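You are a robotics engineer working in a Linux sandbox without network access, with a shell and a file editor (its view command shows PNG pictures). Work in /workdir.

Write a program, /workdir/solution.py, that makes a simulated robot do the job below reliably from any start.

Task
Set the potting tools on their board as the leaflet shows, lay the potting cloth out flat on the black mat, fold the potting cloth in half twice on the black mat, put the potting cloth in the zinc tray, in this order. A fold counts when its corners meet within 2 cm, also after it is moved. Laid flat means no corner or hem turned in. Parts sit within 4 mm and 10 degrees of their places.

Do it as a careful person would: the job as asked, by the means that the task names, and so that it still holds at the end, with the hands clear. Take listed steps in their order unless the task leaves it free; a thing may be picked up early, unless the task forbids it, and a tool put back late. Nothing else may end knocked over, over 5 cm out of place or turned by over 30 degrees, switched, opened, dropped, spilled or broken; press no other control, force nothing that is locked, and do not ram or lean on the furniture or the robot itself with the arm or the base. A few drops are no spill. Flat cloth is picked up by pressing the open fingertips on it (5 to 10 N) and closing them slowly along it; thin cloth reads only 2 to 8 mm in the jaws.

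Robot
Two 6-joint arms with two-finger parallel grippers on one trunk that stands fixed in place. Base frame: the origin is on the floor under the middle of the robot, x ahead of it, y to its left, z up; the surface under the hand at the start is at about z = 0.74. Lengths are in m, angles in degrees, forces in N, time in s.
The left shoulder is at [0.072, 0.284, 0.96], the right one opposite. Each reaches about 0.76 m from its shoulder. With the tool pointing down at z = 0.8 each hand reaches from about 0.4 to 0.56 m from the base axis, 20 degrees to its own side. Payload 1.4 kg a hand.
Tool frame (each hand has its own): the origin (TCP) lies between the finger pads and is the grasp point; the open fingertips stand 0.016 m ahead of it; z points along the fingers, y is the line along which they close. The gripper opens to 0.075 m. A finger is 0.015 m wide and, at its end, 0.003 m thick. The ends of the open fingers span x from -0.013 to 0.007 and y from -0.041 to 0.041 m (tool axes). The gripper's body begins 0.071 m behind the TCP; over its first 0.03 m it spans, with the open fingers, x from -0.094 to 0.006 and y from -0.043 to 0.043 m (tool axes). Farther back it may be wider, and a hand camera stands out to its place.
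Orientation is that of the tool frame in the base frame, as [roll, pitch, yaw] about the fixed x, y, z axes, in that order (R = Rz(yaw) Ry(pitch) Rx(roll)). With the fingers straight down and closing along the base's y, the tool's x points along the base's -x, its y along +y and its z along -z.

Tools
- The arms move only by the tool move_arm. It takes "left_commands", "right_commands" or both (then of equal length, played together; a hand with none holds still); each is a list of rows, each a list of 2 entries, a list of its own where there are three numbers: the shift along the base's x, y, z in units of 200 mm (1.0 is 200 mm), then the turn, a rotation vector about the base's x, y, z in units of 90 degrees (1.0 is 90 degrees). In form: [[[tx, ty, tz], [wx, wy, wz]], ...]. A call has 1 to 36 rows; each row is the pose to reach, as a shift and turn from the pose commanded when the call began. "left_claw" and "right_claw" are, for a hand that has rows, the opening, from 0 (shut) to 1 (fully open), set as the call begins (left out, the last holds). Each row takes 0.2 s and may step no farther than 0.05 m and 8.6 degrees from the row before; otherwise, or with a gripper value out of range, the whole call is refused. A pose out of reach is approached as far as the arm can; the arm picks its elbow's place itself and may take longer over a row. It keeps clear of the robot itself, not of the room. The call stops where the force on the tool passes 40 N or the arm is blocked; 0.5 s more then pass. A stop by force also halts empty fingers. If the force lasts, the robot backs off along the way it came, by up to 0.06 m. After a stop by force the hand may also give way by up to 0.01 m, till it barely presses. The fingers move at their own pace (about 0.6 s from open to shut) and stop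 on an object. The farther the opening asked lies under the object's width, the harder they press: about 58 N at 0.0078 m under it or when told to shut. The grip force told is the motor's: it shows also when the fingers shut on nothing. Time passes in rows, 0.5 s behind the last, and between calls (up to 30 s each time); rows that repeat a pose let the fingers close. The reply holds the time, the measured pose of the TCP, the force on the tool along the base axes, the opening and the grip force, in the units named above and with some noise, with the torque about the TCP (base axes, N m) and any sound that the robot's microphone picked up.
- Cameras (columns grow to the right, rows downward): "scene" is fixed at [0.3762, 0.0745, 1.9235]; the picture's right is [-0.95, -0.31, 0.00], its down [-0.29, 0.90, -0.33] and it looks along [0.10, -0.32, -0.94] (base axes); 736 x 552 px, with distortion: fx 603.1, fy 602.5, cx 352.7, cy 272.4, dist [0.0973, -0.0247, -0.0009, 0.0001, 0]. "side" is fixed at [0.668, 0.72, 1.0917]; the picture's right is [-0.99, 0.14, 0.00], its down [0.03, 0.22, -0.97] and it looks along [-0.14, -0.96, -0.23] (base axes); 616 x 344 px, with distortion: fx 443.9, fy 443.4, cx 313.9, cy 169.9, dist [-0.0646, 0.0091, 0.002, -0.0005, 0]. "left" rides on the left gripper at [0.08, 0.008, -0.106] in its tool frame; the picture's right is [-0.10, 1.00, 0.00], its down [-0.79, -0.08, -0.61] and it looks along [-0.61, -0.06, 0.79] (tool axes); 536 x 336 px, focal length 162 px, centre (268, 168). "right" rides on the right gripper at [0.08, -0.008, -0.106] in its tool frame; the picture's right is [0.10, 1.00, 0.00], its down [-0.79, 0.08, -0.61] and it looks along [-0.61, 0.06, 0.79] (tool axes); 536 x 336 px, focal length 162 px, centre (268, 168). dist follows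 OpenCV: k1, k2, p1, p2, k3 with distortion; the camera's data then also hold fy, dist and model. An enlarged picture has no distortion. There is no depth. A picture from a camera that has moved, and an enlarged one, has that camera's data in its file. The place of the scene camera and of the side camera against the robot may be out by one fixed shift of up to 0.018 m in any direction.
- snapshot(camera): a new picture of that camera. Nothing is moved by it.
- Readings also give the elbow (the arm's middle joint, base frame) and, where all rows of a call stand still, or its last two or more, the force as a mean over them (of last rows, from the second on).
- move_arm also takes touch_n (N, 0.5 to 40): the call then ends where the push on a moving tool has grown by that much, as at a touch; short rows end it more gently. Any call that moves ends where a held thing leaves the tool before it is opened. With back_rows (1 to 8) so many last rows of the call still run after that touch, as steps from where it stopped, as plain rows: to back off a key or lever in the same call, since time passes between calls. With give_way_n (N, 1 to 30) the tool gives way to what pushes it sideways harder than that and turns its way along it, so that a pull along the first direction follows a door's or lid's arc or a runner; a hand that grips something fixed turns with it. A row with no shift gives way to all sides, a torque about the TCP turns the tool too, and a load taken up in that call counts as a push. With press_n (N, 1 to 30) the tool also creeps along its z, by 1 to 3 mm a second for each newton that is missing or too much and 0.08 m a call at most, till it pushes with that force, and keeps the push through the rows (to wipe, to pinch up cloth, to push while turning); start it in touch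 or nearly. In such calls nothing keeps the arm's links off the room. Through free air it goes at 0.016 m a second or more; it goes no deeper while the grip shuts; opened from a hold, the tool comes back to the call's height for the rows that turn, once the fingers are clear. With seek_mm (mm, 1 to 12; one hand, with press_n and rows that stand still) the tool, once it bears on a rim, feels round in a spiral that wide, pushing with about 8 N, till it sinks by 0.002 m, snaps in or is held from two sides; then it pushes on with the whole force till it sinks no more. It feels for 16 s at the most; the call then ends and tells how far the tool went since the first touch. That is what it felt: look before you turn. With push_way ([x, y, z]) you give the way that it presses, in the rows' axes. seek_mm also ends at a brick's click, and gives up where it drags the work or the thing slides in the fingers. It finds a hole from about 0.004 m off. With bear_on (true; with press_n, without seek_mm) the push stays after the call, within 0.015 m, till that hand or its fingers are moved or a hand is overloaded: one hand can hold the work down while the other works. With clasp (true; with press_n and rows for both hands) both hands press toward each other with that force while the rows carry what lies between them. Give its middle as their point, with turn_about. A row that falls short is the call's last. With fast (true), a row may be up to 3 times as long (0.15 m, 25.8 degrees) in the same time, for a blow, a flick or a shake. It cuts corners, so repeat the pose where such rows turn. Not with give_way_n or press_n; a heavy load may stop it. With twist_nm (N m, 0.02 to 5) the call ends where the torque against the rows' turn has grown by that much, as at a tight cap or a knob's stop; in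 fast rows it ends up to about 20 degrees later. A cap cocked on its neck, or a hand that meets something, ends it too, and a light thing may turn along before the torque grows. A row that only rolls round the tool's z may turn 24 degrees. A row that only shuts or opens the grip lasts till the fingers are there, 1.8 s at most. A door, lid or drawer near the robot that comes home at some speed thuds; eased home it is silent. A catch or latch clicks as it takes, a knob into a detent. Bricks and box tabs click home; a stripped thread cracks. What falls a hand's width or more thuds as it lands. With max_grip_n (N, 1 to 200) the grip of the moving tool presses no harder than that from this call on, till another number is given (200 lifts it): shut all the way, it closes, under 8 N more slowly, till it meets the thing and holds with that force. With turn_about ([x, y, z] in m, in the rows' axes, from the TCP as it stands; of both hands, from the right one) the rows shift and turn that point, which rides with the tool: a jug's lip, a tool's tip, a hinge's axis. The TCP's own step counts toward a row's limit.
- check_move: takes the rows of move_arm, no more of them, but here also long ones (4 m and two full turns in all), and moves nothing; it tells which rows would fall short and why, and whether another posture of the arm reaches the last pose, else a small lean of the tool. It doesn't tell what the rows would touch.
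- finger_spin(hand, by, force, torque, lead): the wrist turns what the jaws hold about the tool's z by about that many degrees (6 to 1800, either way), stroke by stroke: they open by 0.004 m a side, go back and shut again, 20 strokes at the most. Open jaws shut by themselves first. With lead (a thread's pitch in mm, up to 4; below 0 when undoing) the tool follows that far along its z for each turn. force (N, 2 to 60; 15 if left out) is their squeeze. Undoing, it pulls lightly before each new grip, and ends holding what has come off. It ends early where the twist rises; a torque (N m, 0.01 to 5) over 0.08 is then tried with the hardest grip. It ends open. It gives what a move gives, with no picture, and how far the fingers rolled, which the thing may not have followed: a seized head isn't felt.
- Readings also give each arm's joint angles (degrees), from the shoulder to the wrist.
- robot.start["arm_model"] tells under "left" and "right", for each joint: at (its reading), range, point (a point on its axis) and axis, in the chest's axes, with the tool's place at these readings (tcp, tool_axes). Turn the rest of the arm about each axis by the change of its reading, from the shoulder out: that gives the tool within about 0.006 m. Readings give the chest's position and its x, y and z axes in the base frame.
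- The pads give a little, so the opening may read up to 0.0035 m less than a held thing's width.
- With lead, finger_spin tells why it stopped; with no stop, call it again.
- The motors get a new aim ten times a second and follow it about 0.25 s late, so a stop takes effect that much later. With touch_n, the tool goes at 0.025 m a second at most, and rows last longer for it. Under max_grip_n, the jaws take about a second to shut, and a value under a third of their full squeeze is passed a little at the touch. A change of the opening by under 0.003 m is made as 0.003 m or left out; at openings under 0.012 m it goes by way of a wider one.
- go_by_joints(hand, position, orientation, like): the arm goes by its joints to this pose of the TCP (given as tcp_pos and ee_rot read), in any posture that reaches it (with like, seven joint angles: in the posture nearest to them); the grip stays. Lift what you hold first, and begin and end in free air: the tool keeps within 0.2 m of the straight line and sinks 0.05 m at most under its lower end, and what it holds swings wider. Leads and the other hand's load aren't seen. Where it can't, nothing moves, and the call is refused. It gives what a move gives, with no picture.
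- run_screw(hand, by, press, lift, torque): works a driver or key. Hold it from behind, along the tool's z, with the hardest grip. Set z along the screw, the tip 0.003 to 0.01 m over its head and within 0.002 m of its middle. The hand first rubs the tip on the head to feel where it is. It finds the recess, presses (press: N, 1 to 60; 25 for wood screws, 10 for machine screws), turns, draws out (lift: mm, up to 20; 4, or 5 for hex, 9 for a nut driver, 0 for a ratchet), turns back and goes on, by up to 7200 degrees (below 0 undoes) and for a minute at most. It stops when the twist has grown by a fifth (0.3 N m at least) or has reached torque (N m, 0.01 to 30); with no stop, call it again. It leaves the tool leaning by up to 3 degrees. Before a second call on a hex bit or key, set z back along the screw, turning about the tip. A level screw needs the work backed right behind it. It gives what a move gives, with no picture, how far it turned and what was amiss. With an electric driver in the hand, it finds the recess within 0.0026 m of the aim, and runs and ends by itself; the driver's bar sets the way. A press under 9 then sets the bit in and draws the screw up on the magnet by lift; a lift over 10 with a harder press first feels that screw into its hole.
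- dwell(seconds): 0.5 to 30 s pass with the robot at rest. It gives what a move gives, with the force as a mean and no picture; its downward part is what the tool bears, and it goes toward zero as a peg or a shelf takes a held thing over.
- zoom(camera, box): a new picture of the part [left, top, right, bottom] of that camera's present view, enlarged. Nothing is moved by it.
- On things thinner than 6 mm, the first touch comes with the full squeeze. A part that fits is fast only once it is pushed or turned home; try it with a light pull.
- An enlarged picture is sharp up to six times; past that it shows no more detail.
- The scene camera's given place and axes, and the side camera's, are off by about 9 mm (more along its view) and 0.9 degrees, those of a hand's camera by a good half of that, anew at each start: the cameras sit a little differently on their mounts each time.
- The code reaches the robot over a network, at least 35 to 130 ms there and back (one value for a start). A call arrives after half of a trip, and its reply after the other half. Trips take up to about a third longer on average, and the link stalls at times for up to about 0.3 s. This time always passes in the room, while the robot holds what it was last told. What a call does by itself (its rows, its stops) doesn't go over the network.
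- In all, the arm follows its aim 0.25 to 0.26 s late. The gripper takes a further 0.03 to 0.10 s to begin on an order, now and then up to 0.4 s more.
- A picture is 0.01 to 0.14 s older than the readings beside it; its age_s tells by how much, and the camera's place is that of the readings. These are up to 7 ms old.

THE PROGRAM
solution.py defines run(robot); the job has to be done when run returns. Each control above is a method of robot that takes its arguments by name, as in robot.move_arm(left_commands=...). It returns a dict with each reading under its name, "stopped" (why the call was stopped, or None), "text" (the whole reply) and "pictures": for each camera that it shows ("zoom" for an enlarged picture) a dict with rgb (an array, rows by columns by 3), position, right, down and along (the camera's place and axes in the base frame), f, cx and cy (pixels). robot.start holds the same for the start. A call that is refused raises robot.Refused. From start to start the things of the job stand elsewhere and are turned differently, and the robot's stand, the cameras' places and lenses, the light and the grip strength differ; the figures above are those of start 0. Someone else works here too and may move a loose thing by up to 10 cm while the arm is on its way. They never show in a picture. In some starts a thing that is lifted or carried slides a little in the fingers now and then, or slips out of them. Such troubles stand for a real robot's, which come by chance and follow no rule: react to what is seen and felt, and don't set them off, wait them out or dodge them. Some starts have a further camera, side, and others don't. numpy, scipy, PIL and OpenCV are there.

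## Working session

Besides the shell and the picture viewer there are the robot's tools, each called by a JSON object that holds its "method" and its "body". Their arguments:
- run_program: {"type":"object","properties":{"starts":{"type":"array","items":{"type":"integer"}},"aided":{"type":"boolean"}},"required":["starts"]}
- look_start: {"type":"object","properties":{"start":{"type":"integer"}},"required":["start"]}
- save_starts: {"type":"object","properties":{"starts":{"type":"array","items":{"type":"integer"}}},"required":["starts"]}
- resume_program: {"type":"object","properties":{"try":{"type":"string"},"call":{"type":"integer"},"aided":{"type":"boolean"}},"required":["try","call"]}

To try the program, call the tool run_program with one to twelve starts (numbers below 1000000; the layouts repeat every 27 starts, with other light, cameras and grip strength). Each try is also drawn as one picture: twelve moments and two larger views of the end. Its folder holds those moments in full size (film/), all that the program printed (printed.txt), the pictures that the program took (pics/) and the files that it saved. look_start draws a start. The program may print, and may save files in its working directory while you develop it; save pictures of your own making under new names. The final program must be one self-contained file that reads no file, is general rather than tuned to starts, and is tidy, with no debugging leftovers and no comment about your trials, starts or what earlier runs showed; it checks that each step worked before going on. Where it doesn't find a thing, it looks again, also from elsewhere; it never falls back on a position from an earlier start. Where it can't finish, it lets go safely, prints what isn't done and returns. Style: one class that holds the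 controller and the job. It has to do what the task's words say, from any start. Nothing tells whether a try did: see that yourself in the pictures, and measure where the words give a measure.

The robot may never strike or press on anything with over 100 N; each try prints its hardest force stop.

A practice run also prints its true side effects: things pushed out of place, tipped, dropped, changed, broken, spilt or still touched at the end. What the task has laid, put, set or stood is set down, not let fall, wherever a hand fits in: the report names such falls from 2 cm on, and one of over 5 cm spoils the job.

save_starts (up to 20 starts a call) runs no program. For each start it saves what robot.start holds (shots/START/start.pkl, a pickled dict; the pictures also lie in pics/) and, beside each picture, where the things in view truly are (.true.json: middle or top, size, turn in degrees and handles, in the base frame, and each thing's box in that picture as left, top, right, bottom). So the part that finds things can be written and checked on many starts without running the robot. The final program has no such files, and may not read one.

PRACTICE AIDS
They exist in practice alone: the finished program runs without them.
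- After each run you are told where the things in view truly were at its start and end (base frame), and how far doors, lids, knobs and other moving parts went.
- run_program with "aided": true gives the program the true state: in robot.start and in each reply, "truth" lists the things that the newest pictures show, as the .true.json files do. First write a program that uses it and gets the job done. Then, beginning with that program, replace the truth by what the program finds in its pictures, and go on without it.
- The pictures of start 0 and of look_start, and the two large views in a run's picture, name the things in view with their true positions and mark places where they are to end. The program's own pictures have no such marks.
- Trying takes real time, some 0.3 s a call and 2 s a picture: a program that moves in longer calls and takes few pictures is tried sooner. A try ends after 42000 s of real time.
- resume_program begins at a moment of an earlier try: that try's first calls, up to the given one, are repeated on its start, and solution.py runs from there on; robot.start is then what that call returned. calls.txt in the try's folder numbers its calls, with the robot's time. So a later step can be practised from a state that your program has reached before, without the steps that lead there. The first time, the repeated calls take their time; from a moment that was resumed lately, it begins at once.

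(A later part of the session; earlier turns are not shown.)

View /workdir/tmp/m.png

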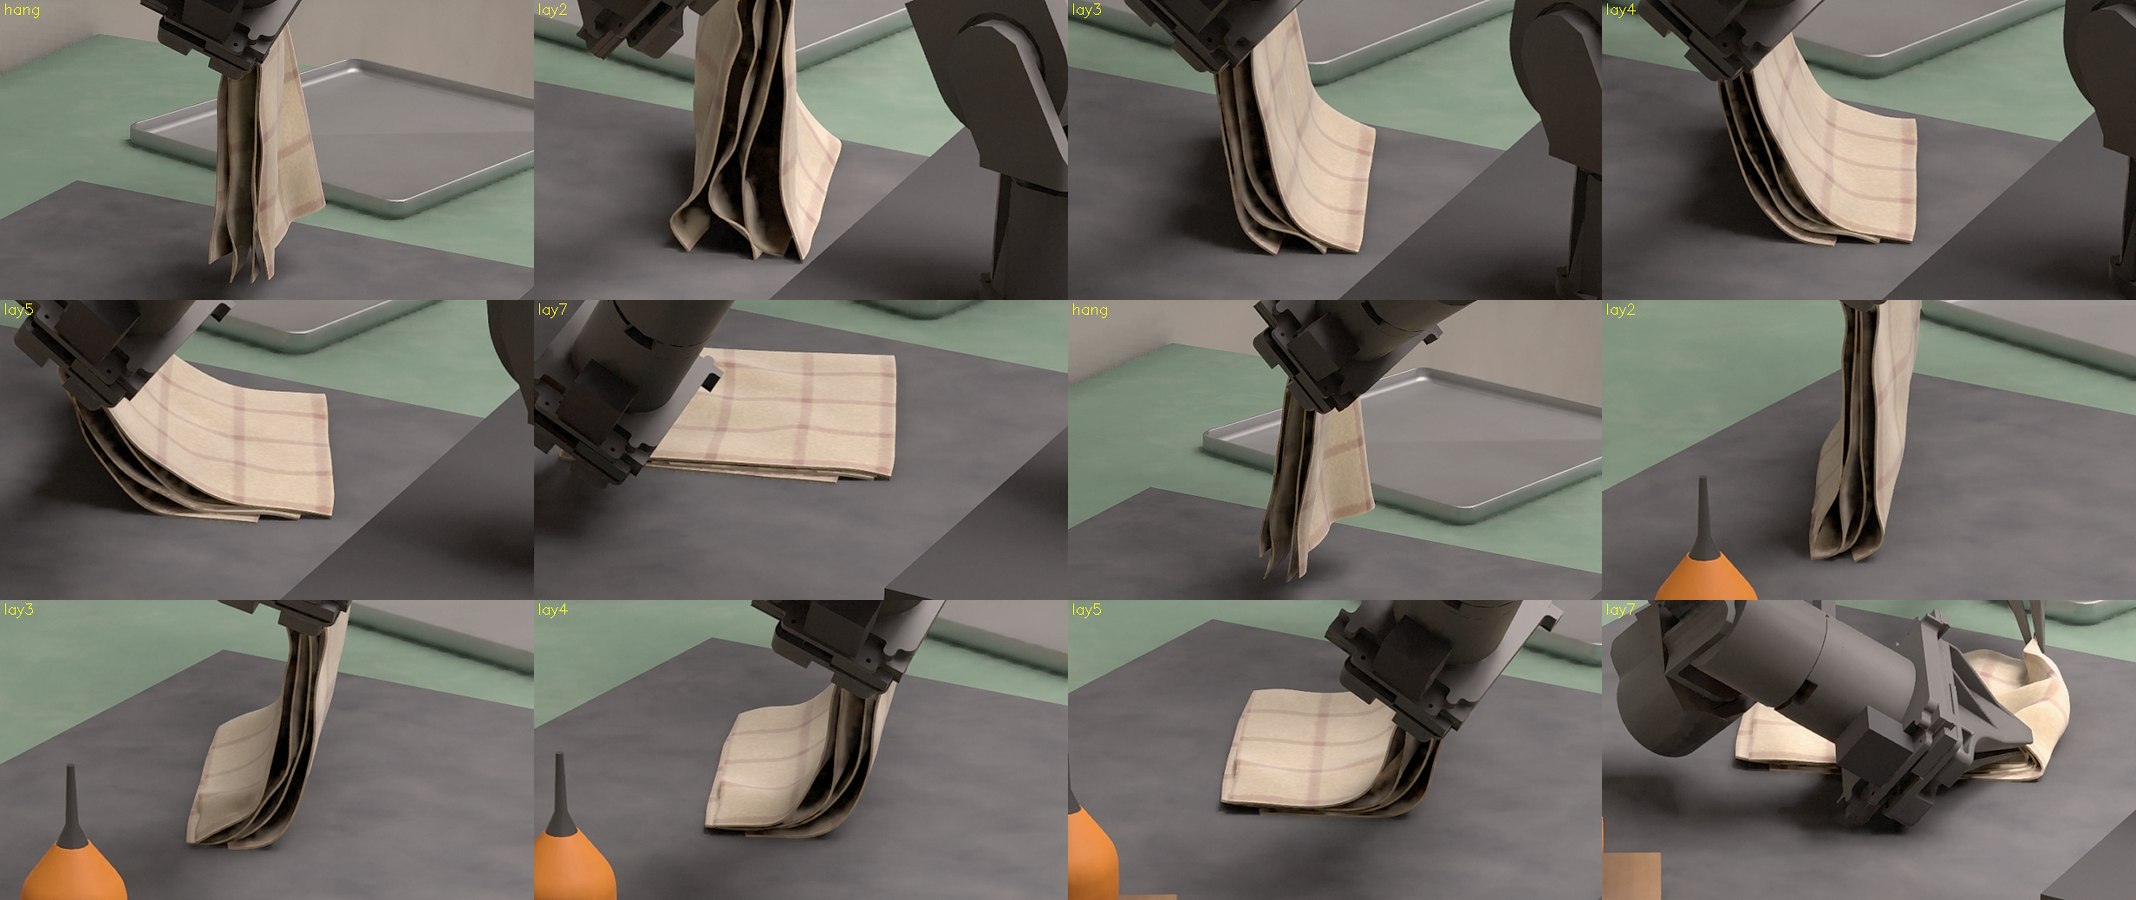

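```bash
cd /workdir && for s in 10 18 19 21 25 24 29; do echo "== $s"; awk '/^STRIP/{l=$0} /CHECKPOINT strip/{print substr(l,17,110);p=1} /^FOLD/{p=0} p&&/pinch|shift|again|hems/{print}' runs/045_start$s/dev.txt | cut -c1-130 | tr -d '\n' | sed 's/  */ /g; s/known ....//g; s/share/\nshare/g'; echo; done; echo; sed -n '/call 1491/,/call 1515/p' runs/045_start31/dev.txt | cut -c1-150; grep -B6 -A6 "force on the tool" runs/045_start31/dev.txt | cut -c1-150; grep -E "^ *(766|876)\b" runs/045_start31/calls.txt | cut -c1-400
```

```text
== 10

share 0.512 flaw 2 [379, 188, 382, 191] [1, 1, 1, 1] 3 facing -131 here 1.6/0.7 best 1.2/0.8 swing 40 by [ 0.0 shift left [-1.6 1.1] 1.00  shift right [ 0.4 -1.4] 0.98  pinch left lean 24 0.0033 [[0, 1, 6], [0, 2, 2], [-4, 3, 3]] pinch right lean 24 0.0037 [[-1, 1, 4], [0, 2, 3], [1, 1, 3]] hems moved [-26. -25. 16. 17.]
== 18

share 0.515 flaw 2 [383, 190, 379, 191] [1, 1, 2, 1] 2 facing -133 here 1.2/0.8 best 1.0/0.8 swing 40 by [-0.0 shift left [-1.4 0.4] 0.98  shift right [-6.4 1.6] 0.98  pinch left lean 16 0.0047 [[0, -1, 4], [1, 0, 1], [-3, 1, 2]] pinch right lean 32 0.0032 [[0, 0, 4], [-2, 1, 1], [-2, 2, 1]] hems moved [-25. -23. 18. 19.]
== 19

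share 0.515 flaw 3 [379, 190, 382, 190] [1, 1, 2, 1] 4 facing -108 here 1.0/0.7 best 0.9/0.8 swing 10 by [0.00 shift left [-2.9 1.1] 0.99  shift right [-2.6 0.9] 0.96  pinch left lean 24 0.0055 [[0, -1, 4], [0, 0, 1], [-1, 0, 1]] pinch right lean 24 0.0039 [[1, 2, 4], [2, 2, 3], [1, 1, 3]] hems moved [ 20. -19. -21. 21.]
== 21

share 0.513 flaw 3 [378, 190, 382, 190] [2, 2, 2, 1] 4 facing -129 here 2.0/0.9 best 1.2/0.8 swing 40 by [ 0.0 shift left [-2.6 1.9] 0.98  shift right [1.6 2.6] 0.98  pinch left lean 16 0.0031 [[1, -1, 5], [1, 0, 2], [-1, 1, 3]] pinch right lean 32 0.0034 [[1, 2, 4], [2, 2, 3], [3, 4, 3]] hems moved [ 20. 22. -21. -35.]
== 25

share 0.516 flaw 2 [382, 189, 382, 190] [2, 1, 1, 1] 3 facing -131 here 1.7/0.9 best 1.3/0.8 swing 40 by [-0.0 shift left [-0.9 1.4] 0.98  shift right [2.6 1.9] 0.95  pinch left lean 16 0.004 [[0, 0, 5], [1, 1, 3], [-3, 1, 3]] pinch right lean 32 0.0035 [[0, 2, 6], [0, 0, 4], [1, 1, 4]] hems moved [ 18. -29. -27. 16.]
== 24

share 0.515 flaw 1 [382, 189, 383, 190] [1, 1, 1, 1] 2 facing -128 here 1.1/0.7 best 0.9/0.8 swing 40 by [-0.0 shift left [-0.4 0.9] 0.99  shift right [0.1 2.1] 0.97  pinch left lean 20 0.0022 [[2, 0, 7], [2, 1, 5], [-3, 4, 5]] pinch right lean 28 0.0038 [[1, 3, 5], [0, 3, 4], [1, 3, 4]] hems moved [ 8. 17. -23. -12.]
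== 29

share 0.519 flaw 1 [384, 191, 382, 190] [1, 2, 1, 1] 0 facing -140 here 1.6/1.0 best 1.0/0.8 swing 50 by [-0.0 shift left [-1.6 2.9] 0.98  shift right [2.4 5.4] 0.97  pinch left lean 12 0.0025 [[-2, 1, 4], [-2, 2, 1], [-4, 2, 2]] pinch right lean 36 0.0043 [[2, 3, 8], [0, 3, 6], [4, 3, 6]] hems moved [-25. 14. 11. -22.]
share 0.515 flaw 2 [379, 189, 384, 190] [2, 1, 2, 1] 0 facing -124 here 1.2/0.7 best 1.0/0.8 swing 29 by [-0.0 shift left [-3.1 2.6] 0.98  shift right [-1.9 3.6] 0.98  pinch left lean 24 0.0025 [[1, -1, 7], [1, 0, 4], [-2, 0, 4]] pinch right lean 24 0.0036 [[0, 1, 6], [0, 0, 4], [1, 0, 5]] hems moved [ 21. -19. -15. 9.]
share 0.515 flaw 2 [382, 189, 382, 189] [2, 1, 1, 1] 3 facing -125 here 1.1/0.7 best 1.0/0.8 swing 29 by [-0.0 shift left [-2.6 2.4] 0.98  shift right [-0.6 4.1] 0.97  pinch left lean 24 0.0025 [[2, 0, 7], [3, 1, 4], [-2, 2, 4]] pinch right lean 24 0.004 [[0, 4, 6], [-1, 3, 5], [-1, 3, 5]] hems moved [-22. 14. 9. -15.]

CHECKPOINT flat call 1491 clock 2329.7
real {'go_by_joints': 107, 'move_arm': 1784, 'snapshot': 64, 'zoom': 106, 'dwell': 2, 'move_armP': 419, 'check_move': 0} cpu 83
   fold: grip 91 mid [0.454 0.083] way -178 [0.2 0.6 6. ] tilt [23, 23]
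   shift left [-2.1  3.4] 0.98 known 0.75
   shift right [-15.4  11.6] 0.97 known 0.83
   board share 0.95 [-0.  0.]
SMOOTH 044_smooth share 1.015 flaw 7 astray 12 [5, 2, 6, 3] [2, 2, 0, 1] [2, 7, -5, 0] [2, 1] open 0.99 tshort [6, 11, 6, 4] z [1, 1, 1, 1] t 2352
CHECKPOINT flat call 1503 clock 2353.7
real {'go_by_joints': 107, 'move_arm': 1794, 'snapshot': 65, 'zoom': 107, 'dwell': 3, 'move_armP': 419, 'check_move': 0} cpu 85
   fold: grip 91 mid [0.454 0.083] way -178 [0.2 0.6 6. ] tilt [23, 23]
   shift left [-1.9  2.6] 0.98 known 0.73
   shift right [-15.4  10.6] 0.98 known 0.83
   board share 0.94 [-0.  -0.1]
SMOOTH 047_smooth share 1.015 flaw 6 astray 12 [5, 2, 6, 3] [2, 2, 0, 1] [3, 6, -4, -1] [1, 2] open 0.99 tshort [6, 11, 6, 4] z [1, 1, 1, 1] t 2376
CHECKPOINT flat call 1515 clock 2378.0
   floor -0.4 of 12.0 [-7.0, -1.3, 3.6]
   grip right 0.0181 [[4.1, -5.3, 2.8], [0.8, 0.2, -0.7]]
   in hand 0.90 0.79 [[-6.3, -0.6, -3.8], [0.0, 1.5, -0.2]] err [16 10  4] 2 tilt 17
   down [[-1.9, -1.3, 0.1], [-0.4, 0.3, 0.1]] [-1.2, 0.7, 5.2]
MOVE yellow rake left seat cost 1.8 lean -0 h 0.855 to [0.44 0.38] t 1105
   look left 1.00 0.98 [-4.2 -2.5 -0.4] err [16  8  0] 1 tilt 0
   [stop] 766 stopped in row 5 (left hand): the force on the tool passed its limit a
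   floor 1.5 of 12.0 [0.8, 0.5, 4.0]
   grip left 0.0172 [[-0.7, 0.0, -3.0], [-0.2, -0.4, -0.3]]
   in hand 0.87 0.70 [[-1.8, 0.0, -2.1], [0.0, 1.1, -0.2]] err [ 7 12  8] 2 tilt 43
   seat 0.81 96 [-0.1  0.   0.1 -3.8  2.8  0.7] sd [1.9 0.5 0.9]
   down [[-1.8, -0.9, 2.8], [0.2, 0.8, -0.1]] [1.3, -0.2, 9.2]
   seat 0.86 122 [ 0.   0.1  0.2 -4.2  2.9  0.9] sd [1.5 0.5 1.1]
--
   moved left [-0. -2.] own 1.0
   pinch left lean 0 0.0122 [[-3, -1, 3], [-4, 0, 2], [-4, -1, 3]]
   moved right [12. 13.] own 0.0
   [stop] 868 stopped in row 3 (right hand): the held thing left the tool; the comma
   pinch right lean 40 0.0 [[3, 2, 8], [10, 8, 4], [5, 14, 5]]
   hand cam right 0
   [stop] 876 stopped in row 4 (right hand): the force on the tool passed its limit 
   pinch right lean 40 0.0019 [[3, 5, 9], [7, 8, 5], [3, 18, 6]]
   [stop] 887 stopped in row 19 (left hand): the held thing left the tool; the comma
   stretch 0.197 -> 0.197 0.197 0.0 0.0016
   lay way 131 cost 0.02 9.9 drag 0.07 len 0.36 [array([0.35 , 0.259])]
   board share 0.93 [-0.1  0.1]
ROUND 002_round share 0.26 {'left': '0.6', 'right': '1.0'} open 0.26 tshort [329, 308, 17, 67] z [1, 53, 1, 8] t 1330 n 900
766 1124.2 s move_arm
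876 1280.2 s move_arm
```

```bash
cd /workdir && grep -hE "^(calib|survey)" runs/045_start*/dev.txt | tr '\n' ' '; echo; cat runs/045_start31/printed.txt | head; sed -n '1,/CHECKPOINT items/p' runs/045_start31/dev.txt | grep -E "^(MOVE|=====|   look|   LOST|   roll|   grip|   \[)" | cut -c1-110 | sed -n '1,200p' | tail -75
```

```text
survey 0.87 calib 2.6 survey 0.89 calib 3.3 survey 0.91 calib 3.3 survey 0.94 calib 2.2 survey 0.83 calib 2.4 survey 0.85 calib 1.8 survey 0.88 calib 3.1 survey 0.87 calib 6.0 
   look right 0.83 0.79 [ 2.8  0.1 -0.7] err [ 8 16  0] 3 tilt 0
   grip right 0.0174 [[0.3, 0.8, 1.3], [-0.3, 0.1, -0.1]]
MOVE purple dibber left seat cost 1.7 lean 8 h 0.829 to [0.43 0.46] t 577
   look left 0.81 0.66 [ 3.9 -4.7  0.9] err [15  9  1] 1 tilt 0
   grip left 0.017 [[-1.5, 0.1, -3.4], [-0.0, -0.4, 0.2]]
===== purple dibber True TRUE [-1.1 -0.4  0.2] 0 tilt 0
MOVE blue brush right relay cost 3.8 lean -0 h 0.801 to [0.4  0.05] t 621
   look right 0.84 0.83 [-0.7  0.6 -2.1] err [21  8 -3] 2 tilt 0
   grip right 0.0172 [[0.4, 0.1, -0.3], [-0.1, -0.0, -0.4]]
MOVE blue brush left seat cost 1.7 lean 8 h 0.829 to [0.44 0.42] t 649
   look left 0.71 0.59 [ 2.2 -1.7  1.4] err [16  9  1] 1 tilt 0
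   grip left 0.0173 [[2.3, -1.3, 2.7], [0.4, 0.2, 0.2]]
===== blue brush True TRUE [ 0.5 -2.1  0.2] -1 tilt 0
MOVE yellow rake right relay cost 5.6 lean 8 h 0.802 to [0.4  0.05] t 692
   look right 0.87 0.74 [-11.8   6.8   0.1] err [ 9 18  0] 2 tilt 0
   look right 0.86 0.74 [ 1.  3. -1.] err [10 21 -1] 2 tilt 0
   grip right 0.0 [[0.5, -0.9, -0.8], [0.4, 0.0, 0.0]]
===== yellow rake False TRUE [ 152.9 -513.2  -16.8] -78 tilt 45
MOVE red spade right relay cost 2.5 lean -8 h 0.802 to [0.4  0.08] t 721
   look right 0.82 0.82 [-2.2 -0.5 -1.2] err [19  7 -2] 2 tilt 0
   grip right 0.017 [[0.2, 2.0, -2.7], [-0.6, 0.0, -0.4]]
   [stop] 482 stopped in row 4 (right hand): the held thing left the tool; the comma
   LOST 0.0018
===== red spade False TRUE [   0.7 -501.8  -14.8] -77 tilt 45
MOVE yellow rake right relay cost 5.9 lean 8 h 0.802 to [0.4  0.05] t 747
   look right 0.84 0.74 [-14.2   9.6   2.2] err [ 6 21  9] 2 tilt 45
   look right 0.86 0.74 [ 1.   0.8 -2. ] err [ 7 22  7] 2 tilt 45
   look right 0.62 0.45 [ 9.7 -4.4 -1.2] err [17 17  5] 0 tilt 45
   roll -1 [64. 64. 94. 71. 84. 83. 66. 64.] err [ 7 22  7] 2 tilt 45
   grip right 0.0002 [[-0.6, -0.6, -2.0], [-0.2, -0.2, 0.0]]
===== yellow rake False TRUE [ 149.3 -514.1   -9.8] -77 tilt 0
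MOVE red spade right relay cost 2.7 lean 8 h 0.802 to [ 0.4  -0.01] t 781
   look right 0.87 0.88 [-0.7 -0.8 -1.2] err [21  7  3] 1 tilt 45
   look right 0.79 0.76 [ 3.9  0.8 -2.5] err [25  8  1] 0 tilt 45
   roll -1 [24. 29. 90. 31.] err [21  7  3] 1 tilt 45
   grip right 0.017 [[-0.4, 0.7, -0.7], [-0.1, 0.2, 0.2]]
MOVE red spade left seat cost 0.4 lean -0 h 0.828 to [0.44 0.34] t 820
   look left 0.89 0.85 [-6.1 -6.3 -0.4] err [15  9  2] 1 tilt 0
   look left 0.91 0.84 [-0.8  0.4 -0.3] err [14 10  1] 1 tilt 0
   look left 0.72 0.65 [-1.9 -1.4  1.8] err [13  8  3] 0 tilt 0
   roll None [190.  75.  87.  66.] err [15  9  2] 1 tilt 0
   grip left 0.0173 [[8.3, 2.4, 4.2], [0.2, 0.9, 1.0]]
===== red spade True TRUE [1.2 1.  0.2] 0 tilt 5
MOVE yellow rake right relay cost 5.9 lean 16 h 0.802 to [0.4  0.08] t 959
   look right 0.93 0.82 [-14.3   9.3   2.5] err [ 6 22  2] 3 tilt 0
   look right 0.90 0.78 [ 0.3  0.7 -1.8] err [ 6 23  0] 3 tilt 0
   look right 0.57 0.45 [13.  -9.4 -2.2] err [19 13 -2] 0 tilt 0
   roll None [75. 60. 78. 56. 59. 72. 61. 66.] err [ 6 23  0] 3 tilt 0
   grip right 0.0165 [[0.5, 0.9, 0.6], [-0.1, 0.1, 0.1]]
   [stop] 681 stopped in row 3 (right hand): the held thing left the tool; the comma
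   LOST 0.0
===== yellow rake False TRUE [ 149.2 -515.1   -9.8] -77 tilt 0
MOVE yellow rake right relay cost 6.0 lean 16 h 0.802 to [0.4  0.08] t 997
   look right 0.62 0.60 [-11.5   0.6   1.3] err [10 12  1] 2 tilt 0
   look right 0.65 0.52 [ 9.6 -4.1 -1.5] err [19  8 -1] 1 tilt 0
   roll None [65. 56. 72. 56. 58. 73. 52. 59.] err [10 12  1] 2 tilt 0
   grip right 0.0006 [[0.3, 1.1, 2.3], [-0.2, 0.1, -0.1]]
===== yellow rake False TRUE [ 153.3 -513.7   -9.8] -75 tilt 0
MOVE yellow rake right relay cost 6.3 lean 8 h 0.802 to [0.37 0.08] t 1028
   look right 0.58 0.59 [-8.3 -5.   0.5] err [13  6  0] 3 tilt 0
   look right 0.67 0.54 [ 7.   1.8 -0.9] err [20  8 -1] 0 tilt 0
   roll 3 [60. 60. 69. 70. 68. 71. 61. 61.] err [13  6  0] 3 tilt 0
   grip right 0.0 [[-0.8, -1.1, -1.1], [-0.0, 0.0, -0.1]]
===== yellow rake False TRUE [ 157.2 -512.2   -9.8] -69 tilt 0
MOVE yellow rake right relay cost 6.9 lean 24 h 0.802 to [0.4  0.02] t 1062
   look right 0.96 0.91 [-11.9   3.9   2.1] err [ 9 15  2] 1 tilt 0
   look right 0.94 0.88 [-0.1  0.9 -1.3] err [ 9 16  0] 2 tilt 0
   look right 0.54 0.37 [ 5.3 -3.5 -0.8] err [14 12 -1] 2 tilt 0
   roll None [75. 53. 54. 53. 60. 56. 59. 72.] err [ 9 16  0] 2 tilt 0
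   grip right 0.0181 [[4.1, -5.3, 2.8], [0.8, 0.2, -0.7]]
MOVE yellow rake left seat cost 1.8 lean -0 h 0.855 to [0.44 0.38] t 1105
   look left 1.00 0.98 [-4.2 -2.5 -0.4] err [16  8  0] 1 tilt 0
   [stop] 766 stopped in row 5 (left hand): the force on the tool passed its limit a
   grip left 0.0172 [[-0.7, 0.0, -3.0], [-0.2, -0.4, -0.3]]
===== yellow rake True TRUE [-0.2 -1.7  1.2] 0 tilt 0
```

```bash
cd /workdir && ls && wc -l src/*.py exp/*.py
```

```text
dev.py
e13.py
e14.py
ed.py
exp
fm.py
fm2.py
kin0.py
mf.py
mk.sh
mock.py
names.py
pics
pv.py
runs
sh.sh
shots
sm.py
solution.py
src
st.py
start0
t1.py
t10.py
t11.py
t12.py
t13.py
t14.py
t15.py
t16.py
t17.py
t18.py
t19.py
t2.py
t20.py
t21.py
t22.py
t23.py
t24.py
t25.py
t26.py
t27.py
t28.py
t29.py
t3.py
t30.py
t31.py
t32.py
t33.py
t34.py
t35.py
t36.py
t37.py
t4.py
t40.py
t41.py
t42.py
t43.py
t44.py
t45.py
t46.py
t47.py
t48.py
t5.py
t50.py
t51.py
t52.py
t53.py
t54.py
t55.py
t56.py
t57.py
t58.py
t59.py
t6.py
t60.py
t61.py
t62.py
t63.py
t64.py
t65.py
t7.py
t8.py
t9.py
tmp
tools_m.py
tr.py
vc.py
vl.py
vv.py
   211 src/a_geom.py
   256 src/b_vision.py
   107 src/c_body.py
   102 src/d_space.py
   191 src/e_cloth_vision.py
   320 src/f_items.py
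   288 src/g_arms.py
   175 src/h_plan.py
   455 src/k_items.py
   194 src/m_room.py
   434 src/p_cloth.py
   257 src/q_fold.py
    36 src/r_job.py
    35 exp/base.py
     8 exp/c0.py
     9 exp/c1.py
    16 exp/c2.py
    14 exp/c3.py
    26 exp/c4.py
    19 exp/c5.py
    11 exp/c6.py
    17 exp/c7.py
    26 exp/cal2.py
    16 exp/calib.py
    63 exp/clib.py
    21 exp/d1.py
    16 exp/d2.py
    21 exp/d3.py
    53 exp/devhead.py
     9 exp/e1.py
    14 exp/e2.py
    22 exp/e3.py
    11 exp/e4.py
     7 exp/e5.py
    15 exp/fric.py
    15 exp/g2.py
    33 exp/geo.py
     9 exp/i1.py
    20 exp/i2.py
    21 exp/ilib.py
    22 exp/k1.py
    24 exp/m1.py
     3 exp/p1.py
    51 exp/plib.py
    34 exp/q1.py
     2 exp/q2.py
    42 exp/q3.py
    19 exp/r1.py
    29 exp/s1.py
  3799 total
```

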